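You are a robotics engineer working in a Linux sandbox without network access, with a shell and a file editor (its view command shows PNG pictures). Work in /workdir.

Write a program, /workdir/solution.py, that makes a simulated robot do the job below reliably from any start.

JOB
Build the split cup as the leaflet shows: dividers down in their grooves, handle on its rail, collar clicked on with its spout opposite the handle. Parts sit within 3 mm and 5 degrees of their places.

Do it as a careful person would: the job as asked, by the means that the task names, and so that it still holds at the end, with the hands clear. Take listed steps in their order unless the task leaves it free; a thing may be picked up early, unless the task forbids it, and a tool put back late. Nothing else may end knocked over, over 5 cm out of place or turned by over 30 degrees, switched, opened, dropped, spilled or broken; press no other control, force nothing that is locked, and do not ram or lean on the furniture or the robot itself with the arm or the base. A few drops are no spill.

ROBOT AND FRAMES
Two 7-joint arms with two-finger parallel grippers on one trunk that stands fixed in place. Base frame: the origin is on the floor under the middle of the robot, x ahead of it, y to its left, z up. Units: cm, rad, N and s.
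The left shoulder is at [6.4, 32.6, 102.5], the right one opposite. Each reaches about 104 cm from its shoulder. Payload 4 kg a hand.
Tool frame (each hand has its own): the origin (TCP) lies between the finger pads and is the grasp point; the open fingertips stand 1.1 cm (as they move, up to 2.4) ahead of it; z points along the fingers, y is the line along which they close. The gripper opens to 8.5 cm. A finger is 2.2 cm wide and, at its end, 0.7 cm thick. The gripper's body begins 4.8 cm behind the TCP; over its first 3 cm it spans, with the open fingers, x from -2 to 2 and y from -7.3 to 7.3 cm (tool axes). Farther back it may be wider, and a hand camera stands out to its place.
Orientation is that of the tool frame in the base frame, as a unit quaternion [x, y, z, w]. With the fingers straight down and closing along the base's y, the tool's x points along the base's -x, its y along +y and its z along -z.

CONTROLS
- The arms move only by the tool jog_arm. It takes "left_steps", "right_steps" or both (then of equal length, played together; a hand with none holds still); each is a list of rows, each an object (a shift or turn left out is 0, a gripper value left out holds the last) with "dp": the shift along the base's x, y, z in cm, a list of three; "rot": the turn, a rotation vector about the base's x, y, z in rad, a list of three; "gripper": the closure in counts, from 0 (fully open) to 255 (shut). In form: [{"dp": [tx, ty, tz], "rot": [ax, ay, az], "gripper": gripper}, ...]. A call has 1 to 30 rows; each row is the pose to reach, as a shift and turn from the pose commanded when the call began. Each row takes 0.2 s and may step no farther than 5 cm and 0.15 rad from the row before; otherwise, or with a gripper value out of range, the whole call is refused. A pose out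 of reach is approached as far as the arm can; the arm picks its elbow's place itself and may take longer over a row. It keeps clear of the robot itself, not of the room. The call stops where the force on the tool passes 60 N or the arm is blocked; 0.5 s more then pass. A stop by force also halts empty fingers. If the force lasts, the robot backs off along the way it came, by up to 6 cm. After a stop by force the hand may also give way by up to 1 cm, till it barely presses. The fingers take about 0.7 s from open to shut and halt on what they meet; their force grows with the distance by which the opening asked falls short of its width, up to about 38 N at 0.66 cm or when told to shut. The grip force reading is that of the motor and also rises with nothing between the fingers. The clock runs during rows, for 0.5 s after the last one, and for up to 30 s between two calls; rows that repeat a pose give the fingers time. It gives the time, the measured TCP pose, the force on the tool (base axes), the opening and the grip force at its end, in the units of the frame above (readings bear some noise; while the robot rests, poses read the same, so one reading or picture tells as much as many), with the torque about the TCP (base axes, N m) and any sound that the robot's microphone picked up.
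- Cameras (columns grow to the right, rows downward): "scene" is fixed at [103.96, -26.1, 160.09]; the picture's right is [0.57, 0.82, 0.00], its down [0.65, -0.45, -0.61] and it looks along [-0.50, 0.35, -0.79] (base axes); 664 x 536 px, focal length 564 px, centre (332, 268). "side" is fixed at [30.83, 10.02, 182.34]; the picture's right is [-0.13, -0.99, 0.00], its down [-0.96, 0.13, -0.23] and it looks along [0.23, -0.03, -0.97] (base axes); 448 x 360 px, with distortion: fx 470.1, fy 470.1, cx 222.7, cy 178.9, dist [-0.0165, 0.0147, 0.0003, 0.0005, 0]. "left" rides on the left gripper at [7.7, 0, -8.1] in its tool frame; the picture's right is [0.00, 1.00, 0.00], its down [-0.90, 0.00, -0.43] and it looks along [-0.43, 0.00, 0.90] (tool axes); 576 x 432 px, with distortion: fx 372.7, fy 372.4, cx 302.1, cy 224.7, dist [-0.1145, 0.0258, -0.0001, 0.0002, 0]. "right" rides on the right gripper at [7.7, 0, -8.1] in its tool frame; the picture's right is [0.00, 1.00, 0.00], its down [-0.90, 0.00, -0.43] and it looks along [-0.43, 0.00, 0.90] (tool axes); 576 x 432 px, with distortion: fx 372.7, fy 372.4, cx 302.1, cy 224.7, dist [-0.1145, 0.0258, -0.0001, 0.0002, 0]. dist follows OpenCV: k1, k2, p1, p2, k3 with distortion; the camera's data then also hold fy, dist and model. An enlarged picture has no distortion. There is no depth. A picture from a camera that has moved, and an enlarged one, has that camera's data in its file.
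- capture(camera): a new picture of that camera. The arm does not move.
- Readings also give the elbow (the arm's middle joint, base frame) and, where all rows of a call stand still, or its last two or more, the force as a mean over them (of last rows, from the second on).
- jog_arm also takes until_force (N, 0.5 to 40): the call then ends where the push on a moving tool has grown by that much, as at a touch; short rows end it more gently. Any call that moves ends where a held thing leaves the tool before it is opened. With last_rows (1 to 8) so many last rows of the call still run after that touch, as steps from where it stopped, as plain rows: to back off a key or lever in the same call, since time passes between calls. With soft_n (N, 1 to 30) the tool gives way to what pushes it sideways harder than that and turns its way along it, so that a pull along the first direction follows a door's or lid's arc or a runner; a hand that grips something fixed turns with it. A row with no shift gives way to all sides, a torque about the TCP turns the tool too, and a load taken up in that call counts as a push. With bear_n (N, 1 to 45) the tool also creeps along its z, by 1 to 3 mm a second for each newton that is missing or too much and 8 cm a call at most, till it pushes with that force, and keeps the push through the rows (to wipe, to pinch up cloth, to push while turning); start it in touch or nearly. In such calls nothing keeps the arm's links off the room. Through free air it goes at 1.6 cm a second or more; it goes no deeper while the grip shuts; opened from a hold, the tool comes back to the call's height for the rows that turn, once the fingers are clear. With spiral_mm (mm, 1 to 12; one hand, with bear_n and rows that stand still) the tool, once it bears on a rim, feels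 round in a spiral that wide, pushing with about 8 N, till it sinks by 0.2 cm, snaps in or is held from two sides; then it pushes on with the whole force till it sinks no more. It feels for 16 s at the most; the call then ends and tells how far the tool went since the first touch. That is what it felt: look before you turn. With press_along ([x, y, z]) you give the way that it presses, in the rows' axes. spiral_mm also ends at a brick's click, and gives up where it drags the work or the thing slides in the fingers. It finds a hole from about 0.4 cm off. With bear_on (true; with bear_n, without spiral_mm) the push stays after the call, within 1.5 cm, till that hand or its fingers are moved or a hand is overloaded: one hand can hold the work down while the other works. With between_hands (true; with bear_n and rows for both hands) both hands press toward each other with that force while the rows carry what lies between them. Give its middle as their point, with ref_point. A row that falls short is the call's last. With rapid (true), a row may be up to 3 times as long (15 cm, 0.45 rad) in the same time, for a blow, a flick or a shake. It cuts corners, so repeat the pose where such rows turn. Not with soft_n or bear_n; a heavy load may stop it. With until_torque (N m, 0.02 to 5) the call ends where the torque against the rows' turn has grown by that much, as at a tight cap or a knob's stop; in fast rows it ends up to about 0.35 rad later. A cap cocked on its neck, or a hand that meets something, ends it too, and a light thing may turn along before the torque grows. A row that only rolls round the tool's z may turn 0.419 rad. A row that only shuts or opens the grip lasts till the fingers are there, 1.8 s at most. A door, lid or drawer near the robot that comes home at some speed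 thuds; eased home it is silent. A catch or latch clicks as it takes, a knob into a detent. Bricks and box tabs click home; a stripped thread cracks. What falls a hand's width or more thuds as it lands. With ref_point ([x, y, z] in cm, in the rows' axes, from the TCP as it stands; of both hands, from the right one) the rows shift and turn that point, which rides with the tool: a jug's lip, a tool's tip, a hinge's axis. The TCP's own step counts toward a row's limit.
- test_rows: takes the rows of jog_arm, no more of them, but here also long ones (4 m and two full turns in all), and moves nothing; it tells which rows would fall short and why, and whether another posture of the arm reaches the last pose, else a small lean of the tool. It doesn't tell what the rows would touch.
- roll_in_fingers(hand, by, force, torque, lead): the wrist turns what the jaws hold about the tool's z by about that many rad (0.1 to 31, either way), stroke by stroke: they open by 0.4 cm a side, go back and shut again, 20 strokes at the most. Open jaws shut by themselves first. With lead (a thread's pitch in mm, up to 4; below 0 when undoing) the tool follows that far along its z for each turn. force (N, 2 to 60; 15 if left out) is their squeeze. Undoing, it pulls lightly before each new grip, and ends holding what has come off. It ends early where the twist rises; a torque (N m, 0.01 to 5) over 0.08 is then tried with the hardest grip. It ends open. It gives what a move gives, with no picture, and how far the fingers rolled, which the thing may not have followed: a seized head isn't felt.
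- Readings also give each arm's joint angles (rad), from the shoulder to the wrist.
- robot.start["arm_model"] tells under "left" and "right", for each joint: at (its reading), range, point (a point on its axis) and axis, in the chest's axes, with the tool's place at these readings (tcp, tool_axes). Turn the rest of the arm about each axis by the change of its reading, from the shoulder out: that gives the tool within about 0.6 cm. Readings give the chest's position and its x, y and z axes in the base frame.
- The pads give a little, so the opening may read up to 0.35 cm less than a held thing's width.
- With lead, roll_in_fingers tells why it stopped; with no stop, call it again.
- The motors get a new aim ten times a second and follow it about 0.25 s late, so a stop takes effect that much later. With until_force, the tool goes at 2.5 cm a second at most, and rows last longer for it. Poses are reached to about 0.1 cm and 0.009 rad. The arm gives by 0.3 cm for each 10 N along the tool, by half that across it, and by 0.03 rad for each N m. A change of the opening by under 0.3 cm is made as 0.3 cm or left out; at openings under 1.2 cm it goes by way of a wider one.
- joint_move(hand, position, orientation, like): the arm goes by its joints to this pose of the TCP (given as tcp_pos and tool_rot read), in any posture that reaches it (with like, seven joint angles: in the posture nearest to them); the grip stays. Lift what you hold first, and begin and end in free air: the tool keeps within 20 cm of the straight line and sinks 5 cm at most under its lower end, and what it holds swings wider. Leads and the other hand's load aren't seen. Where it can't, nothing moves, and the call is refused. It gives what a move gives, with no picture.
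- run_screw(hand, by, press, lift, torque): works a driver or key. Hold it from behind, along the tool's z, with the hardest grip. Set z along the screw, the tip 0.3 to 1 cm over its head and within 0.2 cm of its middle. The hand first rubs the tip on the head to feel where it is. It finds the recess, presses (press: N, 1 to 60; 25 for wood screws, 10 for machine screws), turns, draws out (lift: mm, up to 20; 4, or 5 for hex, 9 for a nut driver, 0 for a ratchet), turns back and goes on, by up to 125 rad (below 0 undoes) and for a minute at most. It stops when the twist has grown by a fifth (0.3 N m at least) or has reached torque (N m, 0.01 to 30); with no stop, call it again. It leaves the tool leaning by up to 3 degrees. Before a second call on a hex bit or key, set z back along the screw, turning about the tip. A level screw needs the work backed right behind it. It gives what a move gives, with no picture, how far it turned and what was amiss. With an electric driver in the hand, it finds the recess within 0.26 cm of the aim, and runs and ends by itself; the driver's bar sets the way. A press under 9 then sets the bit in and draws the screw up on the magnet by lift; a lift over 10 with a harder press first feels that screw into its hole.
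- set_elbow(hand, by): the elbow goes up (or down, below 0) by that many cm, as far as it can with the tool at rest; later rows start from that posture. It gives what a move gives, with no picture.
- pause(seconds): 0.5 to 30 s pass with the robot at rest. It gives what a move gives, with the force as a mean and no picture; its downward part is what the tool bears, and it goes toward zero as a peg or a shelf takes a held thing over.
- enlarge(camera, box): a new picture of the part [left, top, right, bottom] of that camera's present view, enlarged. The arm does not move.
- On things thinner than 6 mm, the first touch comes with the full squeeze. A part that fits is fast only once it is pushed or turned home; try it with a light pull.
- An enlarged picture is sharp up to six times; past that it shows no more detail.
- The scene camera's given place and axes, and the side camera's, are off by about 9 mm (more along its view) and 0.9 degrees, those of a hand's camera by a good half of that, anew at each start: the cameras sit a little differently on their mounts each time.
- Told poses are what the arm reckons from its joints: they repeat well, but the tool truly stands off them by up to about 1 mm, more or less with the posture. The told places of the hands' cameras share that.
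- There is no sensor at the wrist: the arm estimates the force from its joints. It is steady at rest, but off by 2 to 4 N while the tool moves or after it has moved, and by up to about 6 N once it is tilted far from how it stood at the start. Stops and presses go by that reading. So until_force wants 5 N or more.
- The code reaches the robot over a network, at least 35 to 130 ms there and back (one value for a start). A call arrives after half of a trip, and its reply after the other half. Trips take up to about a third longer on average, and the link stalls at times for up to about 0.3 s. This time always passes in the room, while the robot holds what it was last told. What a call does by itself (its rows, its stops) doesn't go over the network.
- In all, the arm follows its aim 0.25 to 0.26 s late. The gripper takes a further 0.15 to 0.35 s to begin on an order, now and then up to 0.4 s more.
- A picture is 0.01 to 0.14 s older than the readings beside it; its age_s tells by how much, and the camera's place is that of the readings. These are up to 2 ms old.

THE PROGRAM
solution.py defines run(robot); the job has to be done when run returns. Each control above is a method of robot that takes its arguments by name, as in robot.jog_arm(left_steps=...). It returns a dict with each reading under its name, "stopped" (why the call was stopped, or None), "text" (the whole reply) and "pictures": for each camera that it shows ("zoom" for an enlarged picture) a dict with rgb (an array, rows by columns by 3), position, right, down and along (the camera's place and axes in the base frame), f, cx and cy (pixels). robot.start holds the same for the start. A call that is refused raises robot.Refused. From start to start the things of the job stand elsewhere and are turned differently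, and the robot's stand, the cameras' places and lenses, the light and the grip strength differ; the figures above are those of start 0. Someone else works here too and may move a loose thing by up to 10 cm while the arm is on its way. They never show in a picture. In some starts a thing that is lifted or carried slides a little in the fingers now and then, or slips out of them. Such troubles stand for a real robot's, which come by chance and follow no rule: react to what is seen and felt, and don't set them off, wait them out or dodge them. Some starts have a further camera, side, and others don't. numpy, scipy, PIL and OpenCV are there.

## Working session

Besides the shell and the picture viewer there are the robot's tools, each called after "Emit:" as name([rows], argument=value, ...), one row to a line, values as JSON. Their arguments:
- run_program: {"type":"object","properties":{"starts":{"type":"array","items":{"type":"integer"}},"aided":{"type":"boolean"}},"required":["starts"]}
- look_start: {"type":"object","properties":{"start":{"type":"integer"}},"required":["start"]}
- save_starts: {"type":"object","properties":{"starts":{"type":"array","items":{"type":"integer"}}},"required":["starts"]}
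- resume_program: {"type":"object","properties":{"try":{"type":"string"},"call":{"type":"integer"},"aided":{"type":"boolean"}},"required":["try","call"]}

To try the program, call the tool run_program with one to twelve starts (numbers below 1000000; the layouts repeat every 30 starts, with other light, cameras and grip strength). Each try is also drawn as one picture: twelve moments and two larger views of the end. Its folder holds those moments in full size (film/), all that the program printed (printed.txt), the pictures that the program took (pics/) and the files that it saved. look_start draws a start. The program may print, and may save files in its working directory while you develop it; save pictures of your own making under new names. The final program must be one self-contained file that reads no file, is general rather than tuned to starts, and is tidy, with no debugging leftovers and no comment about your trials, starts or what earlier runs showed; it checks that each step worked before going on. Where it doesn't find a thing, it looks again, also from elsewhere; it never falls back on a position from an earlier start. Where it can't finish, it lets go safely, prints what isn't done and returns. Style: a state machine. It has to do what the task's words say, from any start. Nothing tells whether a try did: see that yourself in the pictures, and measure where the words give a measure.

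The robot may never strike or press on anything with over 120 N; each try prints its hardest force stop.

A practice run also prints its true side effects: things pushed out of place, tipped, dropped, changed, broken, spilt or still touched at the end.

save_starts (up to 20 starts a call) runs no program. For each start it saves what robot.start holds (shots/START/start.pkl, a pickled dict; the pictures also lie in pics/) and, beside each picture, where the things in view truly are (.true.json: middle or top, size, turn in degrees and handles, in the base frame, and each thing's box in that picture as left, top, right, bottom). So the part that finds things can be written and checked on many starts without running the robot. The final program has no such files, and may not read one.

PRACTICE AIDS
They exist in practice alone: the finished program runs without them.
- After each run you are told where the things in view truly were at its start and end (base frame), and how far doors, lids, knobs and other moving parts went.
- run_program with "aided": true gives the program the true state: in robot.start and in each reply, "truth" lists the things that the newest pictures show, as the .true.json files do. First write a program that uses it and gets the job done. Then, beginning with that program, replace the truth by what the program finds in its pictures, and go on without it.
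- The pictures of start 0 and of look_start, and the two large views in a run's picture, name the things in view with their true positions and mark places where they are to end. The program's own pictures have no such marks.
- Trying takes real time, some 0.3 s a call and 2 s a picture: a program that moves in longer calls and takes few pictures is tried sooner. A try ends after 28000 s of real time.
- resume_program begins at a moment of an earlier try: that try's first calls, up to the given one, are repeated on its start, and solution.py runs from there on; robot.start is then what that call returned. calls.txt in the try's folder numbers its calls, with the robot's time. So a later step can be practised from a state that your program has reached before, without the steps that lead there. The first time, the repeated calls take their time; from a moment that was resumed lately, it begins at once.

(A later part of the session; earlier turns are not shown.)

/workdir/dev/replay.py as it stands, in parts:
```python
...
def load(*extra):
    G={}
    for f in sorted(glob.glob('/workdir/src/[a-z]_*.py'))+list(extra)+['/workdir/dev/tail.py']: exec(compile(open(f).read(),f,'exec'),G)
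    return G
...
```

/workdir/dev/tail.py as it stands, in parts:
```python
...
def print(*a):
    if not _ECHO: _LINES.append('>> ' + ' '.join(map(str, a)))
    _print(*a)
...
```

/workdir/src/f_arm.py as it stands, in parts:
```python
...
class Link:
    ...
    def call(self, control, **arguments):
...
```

```bash
cd /workdir && for s in 49 6; do echo == $s; grep -v "coarse\|test_rows\|view \|STATE choose" runs/025_start$s/notes.txt | awk '/STATE locate handle/{p=1} p' | cut -c1-200; done
```

```text
== 49
[257] STATE locate handle t 330.4
[269] loose handle [(0.22), (0.25), (0.19), (0.25), (0.92)] [69.37 -1.67 76.9 ] yaw -33.9 tilt 90.1 <off [ 0.01 -0.04 -0.23] 0.1 true tilt 90>
[269] STATE pick handle t 344.6
[269] plan right 2.28 grasp t [1.65 1.69 4.69] r [100.84 100.84 -41.77] goal [ 54.53 -16.8   76.81] yaw 30.0 tilt 0.0
[274] before grasp 0.79 t [-0.1   0.03 -0.04] r [-0.39  0.01  0.37] <off [-0.05  0.05 -0.16] 0.1 true tilt 90>
[277] gripped 4.24 43.5 [ 1.1  1.2 -1.6]
[278] lifted 4.24 [ 0.9  1.3 -2.4]
[278] STATE set_down handle t 363.3
[284] set down True t [-0.01  0.05 -0.02] r [-0.11  0.26 -0.12] 4.24
[286] STATE locate handle t 378.7
[292] loose handle [(0.11), (0.22), (0.99)] [ 54.45 -16.7   76.77] yaw 29.9 tilt 0.0 <off [-0.06 -0.2  -0.13] -0.1 true tilt 180>
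[292] STATE pick handle t 382.4
[292] plan right 0.07 grasp t [2.3  0.   4.95] r [180.   0.   0.] goal [54.61 -3.98 77.4 ] yaw -113.5 tilt 0.0
[296] before grasp 0.94 t [-0.03  0.03  0.06] r [-0.15  0.02  0.1 ] <off [-0.1  -0.18 -0.08] 0.0 true tilt 180>
[299] gripped 1.6 43.9 [ 0.3 -0.8  2.9]
[300] lifted 1.6 [ 0.5 -1.5 -0.6]
[300] STATE align handle t 394.4
[308] cup 0.83 t [-0.07 -0.04 -0.2 ] r [-0.    0.   -0.02] <off [ 0.09  0.1  -0.18] -0.5 true tilt 0>
[308] held 0.87 moved t [-0.11 -0.   -0.08] r [-0.57  0.43  0.05] to seat t [-0.07 -0.01  8.2 ] r [-0.43  0.21  0.31] <off [ 0.1   0.08 -0.21] -0.2 true tilt 180>
[312] cup 0.73 t [ 0.05 -0.01  0.16] r [-0.   -0.    0.35] <off [ 0.07  0.06 -0.02] -0.2 true tilt 0>
[312] held 0.96 moved t [0.1  0.04 0.07] r [ 0.23 -0.56 -0.63] to seat t [0.37 0.04 5.45] r [ 0.05 -0.8  -1.24] <off [ 0.04  0.05 -0.17] -1.4 true tilt 180>
[315] cup 0.68 t [-0.08  0.01  0.05] r [-0.    0.   -0.23] <off [0.01 0.02 0.04] 0.6 true tilt 0>
[315] held 0.86 moved t [0.02 0.05 0.05] r [ 0.06 -0.62 -0.48] to seat t [0.04 0.07 5.61] r [ 0.3  -0.72 -0.51] <off [ 0.13  0.01 -0.05] -1.9 true tilt 180>
[316] STATE insert handle t 415.5
[317] lower 3.8200000000000003 True t [ 0.04 -0.01  4.86] r [-0.02 -0.38  0.07] [ 1.1 -1.1  0.8] [0.07 0.1  0.  ]
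>> setback in insert: the handle did not enter
[317] STATE recover handle t 417.8
[326] STATE survey handle t 438.6
[337] rim 0.34420934319496155 [56.4   0.8  84.41]
[337] STATE measure_cup handle t 449.7
[348] mount left t [ 0.23  0.03 -0.06] r [-0.24  0.37  0.03] 0.85 [56.6   0.8  75.92] yaw -113.7 tilt 0.0 <off [-0.03  0.08 -0.03] 0.3 true tilt 0>
[348] STATE align handle t 459.4
[360] cup 0.87 t [ 0.07  0.05 -0.06] r [0.   0.   0.15] <off [-0.01 -0.   -0.09] 0.5 true tilt 0>
[360] held 0.98 moved t [-0.02 -0.05 -0.02] r [0.08 1.18 1.12] to seat t [-0.15 -0.08  8.2 ] r [0.08 1.47 0.72] <off [ 0.04  0.03 -0.15] 0.2 true tilt 178>
[364] cup 0.82 t [0.02 0.02 0.05] r [ 0.    0.   -0.23] <off [ 0.   -0.02 -0.04] 0.3 true tilt 0>
[364] held 0.96 moved t [ 0.06 -0.    0.04] r [ 0.08 -0.16 -0.42] to seat t [0.26 0.   5.61] r [ 0.2   0.32 -0.45] <off [ 0.02 -0.04 -0.06] -0.2 true tilt 179>
[367] cup 0.57 t [ 0.07 -0.19  0.03] r [-0.    0.   -0.32] <off [-0.2  -0.01 -0.01] -0.1 true tilt 0>
[367] held 0.99 moved t [-0.02 -0.04 -0.04] r [-0.03  0.11  0.22] to seat t [-0.12  0.2   5.56] r [0.17 0.44 0.09] <off [ 0.04 -0.05 -0.18] 0.0 true tilt 179>
[370] cup 0.84 t [-0.14  0.15 -0.02] r [-0.    0.    0.49] <off [-0.01  0.06 -0.03] 0.4 true tilt 0>
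[370] held 0.92 moved t [-0.04  0.09  0.01] r [ 0.17 -0.41 -0.58] to seat t [-0.03 -0.12  5.7 ] r [ 0.34  0.02 -0.97] <off [ 0.12  0.07 -0.15] -0.5 true tilt 179>
[371] STATE insert handle t 493.8
[372] lower 3.8200000000000003 True t [-0.06  0.06  4.86] r [ 0.08  0.46 -0.14] [ 0.5 -2.   0.3] [0.13 0.11 0.12]
>> setback in insert: the handle did not enter
[372] STATE recover handle t 496.2
[379] STATE survey handle t 509.8
[389] rim 0.3341952860355377 [56.4   0.8  84.42]
[389] STATE measure_cup handle t 518.7
[398] mount left t [ 0.23  0.03 -0.06] r [-0.24  0.37  0.03] 0.85 [56.63  0.88 75.92] yaw -113.7 tilt 0.0 <off [ 0.    0.06 -0.03] 0.3 true tilt 0>
[398] STATE align handle t 526.2
>> setback in align: no clear way for the left arm to [44. -2. 97.]
[406] STATE recover handle t 548.6
[410] STATE survey handle t 558.9
[422] rim 0.3824915289878845 [56.4   0.6  84.42]
[422] STATE measure_cup handle t 571.2
[431] mount left t [ 0.23  0.03 -0.06] r [-0.24  0.37  0.03] 0.84 [56.66  0.92 75.96] yaw -113.6 tilt 0.0 <off [0.03 0.1  0.01] 0.4 true tilt 0>
[431] STATE align handle t 578.9
[442] cup 0.82 t [ 0.21  0.03 -0.09] r [0.   0.   0.19] <off [-0.03 -0.11 -0.07] 0.5 true tilt 0>
[442] held 0.97 moved t [ 0.09 -0.05  0.03] r [-0.28  0.54  0.67] to seat t [-0.11 -0.11  8.22] r [-0.09  0.12  0.57] <off [ 0.   -0.06 -0.17] 0.1 true tilt 180>
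[446] cup 0.81 t [-0.13  0.    0.03] r [-0.    0.   -0.03] <off [ 0.03  0.01 -0.05] 0.5 true tilt 0>
[446] held 0.96 moved t [-0.1   0.05 -0.04] r [ 0.12 -0.01 -0.3 ] to seat t [0.32 0.01 5.52] r [ 0.3  -0.34 -0.18] <off [ 0.08  0.06 -0.13] -0.7 true tilt 180>
[449] cup 0.8 t [ 0.01 -0.04  0.01] r [-0.    0.    0.09] <off [-0.01  0.02 -0.03] 0.6 true tilt 0>
[449] held 0.98 moved t [ 0.01 -0.01  0.01] r [-0.06 -0.33 -0.21] to seat t [ 0.06 -0.02  5.56] r [ 0.24 -0.67 -0.48] <off [ 0.12  0.02 -0.18] -0.9 true tilt 180>
[450] STATE insert handle t 611.7
[451] lower 3.8200000000000003 False t [0.01 0.01 3.79] r [ 0.14 -0.19 -0.  ] [ 1.7 -0.8  1.3] [0.06 0.21 0.02]
[452] lower -0.3 False t [-0.06 -0.02 -0.07] r [ 0.04 -0.13 -0.  ] [-0.2  0.1  4.1] [-0.08  0.22  0.1 ]
[454] STATE check handle t 620.1
[456] cup 0.76 t [ 0.    0.01 -0.02] r [-0.   0.  -0.6] <off [-0.01 -0.08 -0.06] 0.0 true tilt 0>
[456] check handle 0.72 t [ 0.02  0.03 -0.04] r [0. 0. 0.] <off [ 0.03 -0.07 -0.12] -1.0 true tilt 180>
[459] STATE locate collar t 624.6
[466] loose collar [(0.91)] [ 66.03 -32.82  76.51] yaw 135.1 tilt 6.8 <off [-0.01 -0.09 -0.08] 0.1 true tilt 7>
[466] STATE pick collar t 635.7
[466] plan right 0.64 grasp t [-3.89  1.77  4.26] r [  98.42 -140.56    8.61] goal [56.62  0.84 83.19] yaw 66.0 tilt 0.0
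[470] before grasp 0.89 t [ 0.04 -0.05  0.06] r [ 0.   -0.06  0.03] <off [ 0.   -0.04 -0.01] 0.1 true tilt 7>
[473] gripped 0.48 40.8 [ 2.6 -0.4  0.5]
[474] lifted 0.48 [ 2.1 -0.4 -0.7]
[474] STATE align collar t 649.8
[483] cup 0.63 t [0.07 0.   0.06] r [ 0.    0.   -0.04] <off [-0.04 -0.15  0.  ] -0.0 true tilt 0>
[483] held 0.66 moved t [-0.1  -0.    0.05] r [-0.24  0.36  0.04] to seat t [0.03 0.06 4.19] r [-0.61  0.41  0.33] <off [ 0.03 -0.07 -0.05] -0.7 true tilt 1>
[487] cup 0.7 t [-0.02  0.   -0.  ] r [ 0.   0.  -0.1] <off [-0.03 -0.14 -0.  ] -0.1 true tilt 0>
[487] held 0.89 moved t [ 0.04  0.02 -0.  ] r [ 0.12 -0.61  0.04] to seat t [0.03 0.01 1.71] r [-0.14 -0.58  0.03] <off [-0.01 -0.11 -0.01] -0.1 true tilt 1>
[488] STATE insert collar t 666.0
[489] lower -0.1 False t [ 0.09 -0.01  0.17] r [-0.38 -0.35  0.12] [ 0.  -0.6  4.6] [-0.08  0.14 -0.03]
[491] STATE check collar t 671.7
[493] cup 0.56 t [0.01 0.01 0.08] r [-0.   0.  -0.1] <off [-0.02 -0.15  0.08] -0.2 true tilt 0>
[493] check collar 0.9 t [ 0.02 -0.02  0.  ] r [0. 0. 0.] <off [ 0.03 -0.14 -0.05] -0.2 true tilt 0>
[496] STATE press collar t 677.4
[496] press plan [(0.6), (2.3), (7.5), (inf), (inf), (inf), (inf), (inf), (13.3), (7.9)] ['t [3.65 3.65 4.88] r [158.27  65.56 -25.07]', 't [-3.65 -3.65  4.88] r [-62.41 150.67   9.88]']
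[510] cup 0.72 t [-0.07 -0.04  0.02] r [0.   0.   0.86] <off [-0.02 -0.08  0.1 ] 0.6 true tilt 0>
[513]    press [('t [-0.06 -0.01 -0.3 ] r [ 0.03  0.02 -0.09]', 0.0, array([-1.6, -1.4,  2.8])), ('t [-0.13  0.03 -0.34] r [ 0.07  0.29 -0.  ]', 0.0, array([1.3, 0.2, 2. ]))]
[514]    press [('t [ 0.02  0.02 -0.12] r [ 0.03  0.02 -0.09]', 0.0, array([-2.2, -1.9,  3.2])), ('t [-0.07  0.04 -0.08] r [0.   0.19 0.01]', 0.0, array([ 0.8, -0.1,  2.1]))]
[515]    press [('t [ 0.    0.05 -0.08] r [-0.04 -0.08 -0.08]', 0.0, array([-2.9, -1.6,  6.1])), ('t [-0.05  0.03 -0.06] r [ 0.1   0.13 -0.01]', 0.0, array([ 1.1, -0.1,  3.6]))]
[516]    press [('t [ 0.    0.05 -0.08] r [-0.1  -0.17 -0.07]', 0.0, array([-2. , -1.4,  7.6])), ('t [-0.04 -0.   -0.04] r [ 0.1   0.13 -0.01]', 0.0, array([ 0.4, -0.5,  6.9]))]
[517]    press [('t [ 0.01  0.03 -0.03] r [-0.23 -0.36 -0.05]', 0.0, array([-3.1, -0.8, 10.6])), ('t [-0.04 -0.01 -0.01] r [ 0.19  0.07 -0.02]', 0.0, array([-0.1, -0.8,  9.5]))]
[518]    ! jog_arm ['heard: snap']
[518]    press [('t [0.04 0.02 0.05] r [-0.23 -0.36 -0.05]', 0.0, array([-3.8,  0. , 12.4])), ('t [-0.02 -0.02  0.07] r [ 0.19  0.07 -0.02]', 0.0, array([-1.4, -1.6, 11.3]))]
[521] STATE check collar t 715.5
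[523] cup 0.81 t [ 0.    0.03 -0.11] r [-0.   -0.   -0.18] <off [ 0.01 -0.09 -0.  ] 0.5 true tilt 0>
[523] check collar 0.94 t [ 0. -0. -0.] r [0. 0. 0.] <off [ 0.03 -0.08 -0.04] 0.5 true tilt 0>
[528] STATE finish collar t 725.5
>> the split cup is built
>> cpu 82
== 6
[310] STATE locate handle t 434.3
[318] loose handle [(0.95)] [58.55  0.42 76.86] yaw -12.7 tilt 0.3 <off [ 0.   -0.03 -0.03] 0.3 true tilt 0>
[318] STATE pick handle t 448.2
[318] plan left 0.0 grasp t [2.3  0.   4.95] r [180.   0.   0.] goal [55.17  8.95 77.45] yaw -110.7 tilt 0.0
[324] before grasp 0.97 t [-0.09  0.01 -0.02] r [-0.05  0.24 -0.03] <off [-0.07 -0.01 -0.06] 0.3 true tilt 0>
[327] gripped 1.6 32.1 [ 1.2 -1.2 -0.9]
[328] lifted 1.6 [ 0.  -0.8 -1.2]
[328] STATE align handle t 465.1
[337] cup 0.86 t [-0.01  0.03  0.03] r [ 0.   -0.    0.18] <off [ 0.09 -0.06  0.1 ] -0.5 true tilt 0>
[337] held 0.87 moved t [0.   0.08 0.25] r [ 0.29  0.24 -1.43] to seat t [0.1  0.1  8.28] r [ 0.42  0.44 -1.28] <off [0.06 0.01 0.04] -0.8 true tilt 0>
[341] cup 0.81 t [ 0.04 -0.   -0.07] r [ 0.   -0.    0.37] <off [ 0.07 -0.1   0.03] -0.1 true tilt 0>
[341] held 0.89 moved t [ 0.08  0.   -0.06] r [-0.33 -0.29 -0.24] to seat t [ 0.45 -0.02  5.55] r [-0.4  -0.35 -0.5 ] <off [ 0.12 -0.01 -0.03] -1.6 true tilt 0>
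[344] cup 0.78 t [ 0.01 -0.05  0.02] r [ 0.   -0.   -0.37] <off [ 0.02 -0.09  0.05] -0.5 true tilt 0>
[344] held 0.86 moved t [-0.05  0.   -0.05] r [0.03 0.08 0.17] to seat t [0.05 0.12 5.53] r [0.27 0.27 0.61] <off [ 0.08  0.01 -0.05] -0.9 true tilt 0>
[345] STATE insert handle t 483.7
[346] lower 3.8200000000000003 True t [0.1  0.07 4.94] r [0.27 0.26 0.04] [ 2.3 -0.5  2. ] [ 0.23  0.64 -0.02]
>> setback in insert: the handle did not enter
[346] STATE recover handle t 486.2
[353] STATE survey handle t 495.7
[363] rim 0.3154301047325134 [56.8  13.4  84.52]
[363] STATE measure_cup handle t 504.1
[374] mount right t [-0.03  0.29 -1.1 ] r [ 0.1  -0.06  0.17] 0.77 [56.92 13.66 76.03] yaw -110.3 tilt 0.0 <off [ 0.03 -0.08  0.08] -0.3 true tilt 0>
[374] STATE align handle t 515.5
[386] cup 0.85 t [-0.03 -0.02  0.01] r [ 0.   -0.   -0.15] <off [ 0.02 -0.04  0.08] -0.4 true tilt 0>
[386] held 0.93 moved t [ 0.17 -0.07 -0.38] r [ 0.05 -3.73  0.47] to seat t [ 0.17 -0.07  7.73] r [ 0.01 -3.94  0.66] <off [0.05 0.08 0.  ] -0.7 true tilt 4>
[390] cup 0.81 t [0.02 0.01 0.02] r [ 0.   -0.   -0.04] <off [ 0.03 -0.06  0.1 ] -0.4 true tilt 0>
[390] held 0.95 moved t [0.05 0.01 0.04] r [ 0.04 -0.21  0.13] to seat t [ 0.34 -0.06  5.58] r [-0.25 -0.49  0.42] <off [ 0.05  0.05 -0.03] -1.0 true tilt 1>
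[393] cup 0.84 t [0.02 0.   0.02] r [ 0.   -0.   -0.02] <off [ 0.02 -0.08  0.12] -0.5 true tilt 0>
[393] held 0.94 moved t [ 0.04 -0.02  0.01] r [-0.01  0.21  0.22] to seat t [-0.03 -0.05  5.6 ] r [-0.16  0.06  0.66] <off [ 0.08  0.04 -0.01] -0.8 true tilt 0>
[394] STATE insert handle t 547.8
[395] lower 3.8200000000000003 False t [ 0.03 -0.07  3.77] r [-0.27 -0.29  0.09] [-0.7 -1.2  2.9] [0.15 0.13 0.15]
[396] lower -0.3 False t [ 0.04 -0.05 -0.07] r [-0.14 -0.1   0.24] [0.4 0.4 7. ] [0.16 0.3  0.25]
[398] STATE check handle t 556.8
[400] cup 0.8 t [ 0.   -0.06 -0.01] r [ 0.   -0.   -0.73] <off [-0.04  0.04  0.1 ] -0.2 true tilt 0>
[400] check handle 0.76 t [-0.01  0.09 -0.08] r [-0.  0.  0.] <off [0.05 0.05 0.  ] -1.2 true tilt 1>
[403] STATE locate collar t 561.2
[413] loose collar [(0.91)] [ 64.49 -12.67  76.86] yaw -176.7 tilt 0.2 <off [ 0.02 -0.03 -0.02] 0.3 true tilt 0>
[413] STATE pick collar t 572.5
[413] plan right 0.06 grasp t [-4.26  0.    4.1 ] r [-127.28 -127.28   -0.  ] goal [56.87 13.67 83.35] yaw 68.8 tilt 0.0
[418] before grasp 0.9 t [-0.   -0.04  0.06] r [0.12 0.01 0.11] <off [0.02 0.02 0.04] 0.4 true tilt 0>
[421] gripped 0.48 29.1 [ 1.6 -0.3  0.5]
[422] lifted 0.44 [ 1.   0.2 -1.7]
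[422] STATE align collar t 592.1
[426]    ! jog_arm ['heard: thud', 'stopped in row 15 (right hand): the held thing left the tool; the commanded pose is now the measured one']
>> setback in align: the collar has slipped out of the fingers
[426] STATE recover collar t 599.1
[428] STATE survey collar t 602.9
[451] collar on cup 0.44988036155700684 [62.54 -4.   83.33] yaw 140.0 tilt 0.0 <off [-4.8   0.92  6.45] -147.0 true tilt 0>
[451] rim 0.43389979004859924 [56.8  13.8  84.53]
[451] table 76.02672295719056 edge 49.44551669363018 foot 73.24551669363018
[451] STATE measure_cup collar t 626.7
[465] mount left t [ 0.04  0.76 -0.42] r [ 0.41 -0.29  0.22] 0.8 [56.9  13.67 76.03] yaw -110.8 tilt 0.0 <off [0.   0.03 0.08] 0.2 true tilt 0>
[465] check collar 0.28 t [-0.05  0.05  0.17] r [-0. -0. -0.] <off [-9.41 18.84  6.62] 142.2 true tilt 0>
[465] table 76.02862153891053 edge 49.44657409162714 foot 73.24657409162714
[465] STATE locate collar t 639.3
[474] loose collar [(0.87)] [66.28 -3.47 76.86] yaw -73.4 tilt 0.1 <off [-0.04 -0.1  -0.01] -0.4 true tilt 0>
[474] STATE pick collar t 660.8
[474] plan left 0.06 grasp t [-4.26  0.    4.1 ] r [-127.28  127.28    0.  ] goal [56.9  13.67 83.33] yaw 69.2 tilt 0.0
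[483] before grasp 0.91 t [-0.05  0.03  0.04] r [-0.03 -0.03 -0.03] <off [-0.03 -0.04  0.03] -0.4 true tilt 0>
[486] gripped 0.48 29.3 [1.  0.3 0.3]
[487] lifted 0.48 [-1.   1.6 -0.8]
[487] STATE align collar t 682.1
[489]    ! jog_arm ['stopped in row 4 (left hand): the held thing left the tool; the commanded pose is now the measured one']
>> setback in align: the collar has slipped out of the fingers
[489] STATE recover collar t 683.9
[491] STATE survey collar t 688.3
[514] collar on cup 0.4231266379356384 [60.95  4.   83.33] yaw 70.0 tilt 0.0 <off [-2.82  0.91  6.45] 144.0 true tilt 0>
[514] rim 0.424856960773468 [56.8  13.8  84.53]
[514] table 76.02862153891053 edge 49.046574091627136 foot 73.24657409162714
[514] STATE measure_cup collar t 713.0
[526] mount left t [ 0.04  0.76 -0.42] r [ 0.41 -0.29  0.22] 0.81 [56.9  13.66 76.04] yaw -110.8 tilt 0.0 <off [-0.    0.03  0.09] 0.2 true tilt 0>
[526] check collar 0.31 t [-0.04  0.02  0.16] r [-0.  0.  0.] <off [-6.89 10.54  6.62] 143.2 true tilt 0>
[526] table 76.0374325154438 edge 49.051481285686506 foot 73.25148128568651
[526] STATE locate collar t 725.6
[532] loose collar [(0.88)] [63.85  4.94 76.95] yaw -73.9 tilt 0.1 <off [0.01 0.01 0.07] 0.1 true tilt 0>
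[532] STATE pick collar t 742.0
[532] plan left 0.89 grasp t [-3.26  2.74  4.1 ] r [163.14  76.07   0.  ] goal [56.9  13.66 83.34] yaw 69.2 tilt 0.0
[536] before grasp 0.82 t [-0.02  0.   -0.  ] r [ 0.07 -0.04 -0.03] <off [0.01 0.03 0.07] 0.0 true tilt 0>
[539] gripped 0.48 29.2 [-0.5 -0.2  2. ]
[540] lifted 0.48 [ 1.3 -0.1 -1.2]
[540] STATE align collar t 757.3
[542]    ! jog_arm ['stopped in row 4 (left hand): the held thing left the tool; the commanded pose is now the measured one']
>> setback in align: the collar has slipped out of the fingers
[542] STATE give_up collar t 759.0
>> not done: collar not in place, collar not clicked on
>> cpu 90
```

```bash
cd /workdir && cat > dev/inhand.py <<'EOF'
"""python3 dev/inhand.py RUN a-b hand name: true middle of a thing in the tool frame after each call."""
import sys,pickle,numpy as np
from scipy.spatial.transform import Rotation as R
np.set_printoptions(suppress=True,precision=2,linewidth=170)
start,log=pickle.load(open(f'/workdir/runs/{sys.argv[1]}/rec.pkl','rb'))
a,b=map(int,sys.argv[2].split('-')); h=sys.argv[3]
for i in range(a,b+1):
    n,k,r=log[i-1]
    if not isinstance(r,dict) or 't' not in r: continue
    p=np.array(r[h+'_tcp_pos']); M=R.from_quat(r[h+'_tool_rot']).as_matrix()
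    T=[t for t in r.get('truth') or [] if sys.argv[4] in t['name']]
    s=''
    if T:
        t=min(T,key=lambda t:np.linalg.norm(p-t['centre'])); s=f"in hand {(np.array(t['centre'])-p)@M} true {t['centre']} yaw {t.get('yaw')} tilt {t.get('tilt')}"
    rows=k.get(h+'_steps') or []
    print(i,n,len(rows),'t',r['t'],'tcp',p,'gap',r[h+'_finger_gap'],'F',r[h+'_gripper_force'],s,(r['stopped'] or '')[:40], np.array(rows[-1].get('dp',[0,0,0])) if rows else '',np.array(rows[-1].get('rot',[0,0,0])) if rows else '')
EOF
python3 dev/inhand.py 025_start52 107-127 left teal | cut -c1-220;  python3 dev/inhand.py 025_start52 172-205 left teal | grep -v " 0 t " | cut -c1-220; echo; python3 dev/inhand.py 025_start6 420-428 right collar | cut -c1-250; python3 dev/inhand.py 025_start6 485-491 left collar | cut -c1-250; python3 dev/inhand.py 025_start6 538-544 left collar | cut -c1-250;  python3 dev/inhand.py 024_start6 380-386 right collar | cut -c1-250
```

```text
107 jog_arm 8 t 172.9 tcp [62.93 33.77 87.99] gap 2.01 F 0.2 in hand [ 0.08 -0.03  5.79] true [63.0, 33.7, 82.2] yaw -89.0 tilt 0  [ 0.01 -0.   -4.  ] [ 0. -0. -0.]
108 jog_arm 3 t 174.8 tcp [62.95 33.77 88.12] gap 0.25 F 32.1 in hand [ 0.07 -0.02  5.92] true [63.0, 33.7, 82.2] yaw -89.0 tilt 0  [0 0 0] [0 0 0]
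109 jog_arm 5 t 177.2 tcp [62.98 33.69 90.98] gap 0.25 F 31.8 in hand [0.09 0.02 5.98] true [63.0, 33.6, 85.0] yaw -89.0 tilt 0  [0.  0.  2.9] [ 0. -0. -0.]
111 jog_arm 2 t 178.6 tcp [62.99 33.65 95.92] gap 0.25 F 31.7 in hand [0.05 0.02 5.92] true [63.0, 33.6, 90.0] yaw -89.0 tilt 0  [0.   0.   5.01] [-0.  0.  0.]
112 jog_arm 20 t 183.2 tcp [61.69 14.76 98.52] gap 0.25 F 32.3 in hand [0.09 0.08 6.62] true [61.8, 14.8, 91.9] yaw 58.0 tilt 0  [ -1.29 -18.95   2.57] [-0.    0.    2.56]
113 jog_arm 1 t 184.2 tcp [61.63 13.78 98.66] gap 0.25 F 32.0 in hand [0.12 0.05 6.66] true [61.7, 13.9, 92.0] yaw 65.0 tilt 0  [-0.06 -0.95  0.13] [0.   0.   0.13]
114 jog_arm 1 t 185.0 tcp [61.64 13.79 98.65] gap 0.25 F 31.5 in hand [0.1  0.02 6.65] true [61.7, 13.9, 92.0] yaw 65.0 tilt 0  [0. 0. 0.] [-0. -0. -0.]
115 jog_arm 0 t 186.2 tcp [61.64 13.79 98.65] gap 0.25 F 32.0 in hand [0.1  0.02 6.65] true [61.7, 13.9, 92.0] yaw 65.0 tilt 0   
117 jog_arm 0 t 190.8 tcp [61.62 13.8  98.66] gap 0.25 F 31.6 in hand [ 0.06 -0.04  6.66] true [61.6, 13.9, 92.0] yaw 65.0 tilt 0   
120 jog_arm 1 t 192.1 tcp [61.52 13.77 98.54] gap 0.25 F 31.7 in hand [0.13 0.03 6.64] true [61.6, 13.9, 91.9] yaw 65.0 tilt 0  [-0.12 -0.08 -0.13] [ 0.01 -0.    0.  ]
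121 jog_arm 5 t 193.9 tcp [61.5  13.71 95.97] gap 0.25 F 32.2 in hand [ 0.06 -0.02  6.67] true [61.5, 13.8, 89.3] yaw 65.0 tilt 0  [ 0.  -0.  -2.5] [0. 0. 0.]
124 jog_arm 1 t 195.2 tcp [61.51 13.73 96.1 ] gap 0.25 F 32.2 in hand [ 0.03 -0.02  6.6 ] true [61.5, 13.8, 89.5] yaw 65.0 tilt 0  [-0.01 -0.04  0.08] [ 0. -0.  0.]
125 jog_arm 13 t 198.5 tcp [61.51 13.72 94.3 ] gap 0.25 F 32.2 in hand [ 0.04 -0.03  6.6 ] true [61.5, 13.8, 87.7] yaw 65.0 tilt 0  [ 0.  -0.  -1.8] [-0. -0. -0.]
126 jog_arm 18 t 202.8 tcp [61.58 13.69 88.33] gap 0.25 F 32.2 in hand [0.09 0.01 6.63] true [61.6, 13.8, 81.7] yaw 65.0 tilt 0 stopped in row 18 (left hand): the force [ 0.  -0.  -7.1] [-0. -0.  0.]
127 jog_arm 3 t 204.3 tcp [61.55 13.69 88.33] gap 0.25 F 32.0 in hand [ 0.08 -0.01  6.63] true [61.6, 13.8, 81.7] yaw 66.0 tilt 0 stopped in row 3 (left hand): the force  [-0.06 -0.03 -1.11] [ 0.   -0.01  0.  ]
172 jog_arm 4 t 269.1 tcp [61.51 13.67 88.33] gap 0.25 F 32.5 in hand [ 0.11 -0.    6.63] true [61.6, 13.8, 81.7] yaw 66.0 tilt 0 stopped in row 4 (left hand): the force  [-0.02  0.01 -1.24] [-0. -0. -0.]
176 jog_arm 8 t 276.1 tcp [61.41 13.68 99.97] gap 0.25 F 32.0 in hand [0.1  0.   6.67] true [61.5, 13.8, 93.3] yaw 66.0 tilt 0  [ 0.    0.   11.66] [0. 0. 0.]
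178 jog_arm 20 t 280.9 tcp [ 59.49  29.9  101.57] gap 0.25 F 32.1 in hand [0.09 0.03 6.67] true [59.5, 29.8, 94.9] yaw -83.0 tilt 0  [-1.88 16.26  1.6 ] [ 0.01  0.01 -2.59]
179 jog_arm 5 t 282.5 tcp [ 59.08  34.   101.96] gap 0.25 F 32.1 in hand [0.1  0.05 6.66] true [59.0, 33.9, 95.3] yaw -120.0 tilt 0  [-0.47  4.07  0.4 ] [-0.    0.   -0.65]
203 jog_arm 20 t 315.3 tcp [60.97 17.73 99.12] gap 0.25 F 31.8 in hand [0.06 0.03 7.22] true [61.0, 17.8, 91.9] yaw 28.0 tilt 1  [  1.91 -16.28  -2.81] [-0.   -0.01  2.59]
204 jog_arm 5 t 317.0 tcp [61.43 13.72 98.4 ] gap 0.0 F 30.3 in hand [-0.75 -1.07 11.3 ] true [60.1, 13.6, 87.1] yaw 57.0 tilt 42 stopped in row 5 (left hand): the held t [ 0.48 -4.07 -0.7 ] [ 0.   -0.    0.65]

420 jog_arm 8 t 588.7 tcp [ 68.76 -12.39  80.97] gap 1.73 F 0.1 in hand [0.04 5.28 2.76] true [63.5, -12.7, 78.2] yaw 3.0 tilt 0  [ 0.01 -0.01 -4.  ] [-0.  0.  0.]
421 jog_arm 3 t 590.5 tcp [ 68.76 -12.39  80.96] gap 0.48 F 29.1 in hand [0.05 5.18 2.75] true [63.6, -12.7, 78.2] yaw 4.0 tilt 0  [0 0 0] [0 0 0]
422 jog_arm 5 t 592.1 tcp [ 68.75 -12.47  83.89] gap 0.44 F 29.3 in hand [-0.03  5.16  2.78] true [63.6, -12.7, 81.1] yaw 4.0 tilt 0  [0.  0.  2.9] [-0.  0. -0.]
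423 set_elbow 0 t 594.0 tcp [ 68.76 -12.46  83.89] gap 0.44 F 29.2 in hand [-0.02  5.17  2.78] true [63.6, -12.7, 81.1] yaw 4.0 tilt 0   
425 jog_arm 4 t 595.6 tcp [ 68.72 -12.51  96.02] gap 0.44 F 29.2 in hand [0.02 5.24 2.71] true [63.5, -12.8, 93.3] yaw 4.0 tilt 0  [ 0.   0.  12.1] [-0.  0.  0.]
426 jog_arm 20 t 599.1 tcp [62.94 -2.89 95.98] gap 0.0 F 24.6 in hand [ 2.92  2.5  17.8 ] true [66.6, -4.3, 78.2] yaw 107.0 tilt 0 stopped in row 15 (right hand): the held [-8.12 13.37  0.  ] [-0.   0.   2.6]
428 jog_arm 14 t 602.9 tcp [ 35.98 -46.02 107.96] gap 0.0 F 25.4 in hand [28.82 42.98 29.76] true [66.6, -4.3, 78.2] yaw 107.0 tilt 0  [-26.94 -43.11  12.02] [-0.    0.    1.58]
485 jog_arm 9 t 678.7 tcp [65.06  0.68 80.97] gap 1.73 F 0.0 in hand [-0.08 -5.22  2.76] true [66.6, -4.3, 78.2] yaw 107.0 tilt 0  [-0.   -0.01 -4.  ] [-0.  0. -0.]
486 jog_arm 3 t 680.5 tcp [65.07  0.67 81.  ] gap 0.48 F 29.3 in hand [ 0.02 -5.18  2.79] true [66.5, -4.3, 78.2] yaw 106.0 tilt 0  [0 0 0] [0 0 0]
487 jog_arm 5 t 682.1 tcp [65.05  0.61 83.82] gap 0.48 F 29.3 in hand [ 0.02 -5.22  2.81] true [66.5, -4.4, 81.0] yaw 106.0 tilt 0  [0.  0.  2.9] [ 0.  0. -0.]
489 jog_arm 4 t 683.9 tcp [65.05  0.64 96.03] gap 0.0 F 24.9 in hand [-0.01  3.47 17.84] true [64.0, 4.0, 78.2] yaw 106.0 tilt 1 stopped in row 4 (left hand): the held t [ 0.    0.   12.13] [ 0.  0. -0.]
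491 jog_arm 14 t 688.3 tcp [ 36.08  45.95 107.99] gap 0.0 F 24.8 in hand [ 29.91 -40.7   29.69] true [64.1, 4.0, 78.2] yaw 106.0 tilt 0  [-29.05  45.36  11.97] [ 0.   -0.    0.93]
538 jog_arm 8 t 753.1 tcp [65.56  8.83 81.1 ] gap 1.63 F 0.0 in hand [0.61 5.02 2.89] true [64.1, 4.0, 78.2] yaw 106.0 tilt 0  [ 0.01  0.   -4.  ] [ 0. -0.  0.]
539 jog_arm 3 t 754.9 tcp [65.55  8.84 81.09] gap 0.48 F 29.2 in hand [0.59 4.93 2.87] true [64.1, 4.1, 78.2] yaw 106.0 tilt 0  [0 0 0] [0 0 0]
540 jog_arm 5 t 757.3 tcp [65.5   8.79 83.89] gap 0.48 F 29.1 in hand [0.57 5.   2.87] true [64.0, 4.0, 81.0] yaw 106.0 tilt 0  [0.  0.  2.9] [ 0. -0. -0.]
542 jog_arm 4 t 759.0 tcp [65.5   8.84 95.57] gap 0.0 F 26.0 in hand [ 0.21 -1.56 17.68] true [66.4, 10.2, 77.9] yaw 109.0 tilt 6 stopped in row 4 (left hand): the held t [ 0.    0.   12.09] [0. 0. 0.]
544 jog_arm 13 t 762.5 tcp [ 35.95  45.9  108.02] gap 0.0 F 25.6 in hand [ 23.07 -40.79  30.21] true [66.4, 10.2, 77.9] yaw 109.0 tilt 6  [-29.5   37.16  12.43] [ 0.   0.  -1.5]
380 jog_arm 8 t 548.0 tcp [ 68.77 -12.39  80.97] gap 1.63 F 0.1 in hand [-0.03 -5.28  2.77] true [63.5, -12.7, 78.2] yaw 3.0 tilt 0  [ 0.01  0.01 -4.  ] [-0. -0.  0.]
381 jog_arm 3 t 549.6 tcp [ 68.78 -12.4   80.98] gap 0.48 F 29.3 in hand [-0.03 -5.19  2.78] true [63.6, -12.7, 78.2] yaw 4.0 tilt 0  [0 0 0] [0 0 0]
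382 jog_arm 5 t 551.4 tcp [ 68.81 -12.33  83.95] gap 0.44 F 28.1 in hand [-0.01 -5.12  2.84] true [63.7, -12.6, 81.1] yaw 4.0 tilt 0  [0.  0.  2.9] [ 0. -0.  0.]
384 jog_arm 4 t 553.0 tcp [ 68.74 -12.38  94.61] gap 0.0 F 25.5 in hand [-0.   -4.95 16.41] true [63.8, -12.6, 78.2] yaw 3.0 tilt 0 stopped in row 4 (right hand): the held  [ 0.    0.   12.14] [-0. -0.  0.]
385 jog_arm 0 t 553.8 tcp [ 68.76 -12.4   94.59] gap 0.0 F 25.2 in hand [ 0.02 -4.96 16.39] true [63.8, -12.6, 78.2] yaw 3.0 tilt 0   
386 jog_arm 1 t 554.6 tcp [ 68.76 -12.4   94.59] gap 0.0 F 25.2 in hand [ 0.02 -4.96 16.39] true [63.8, -12.6, 78.2] yaw 3.0 tilt 0  [0. 0. 0.] [0. 0. 0.]
```

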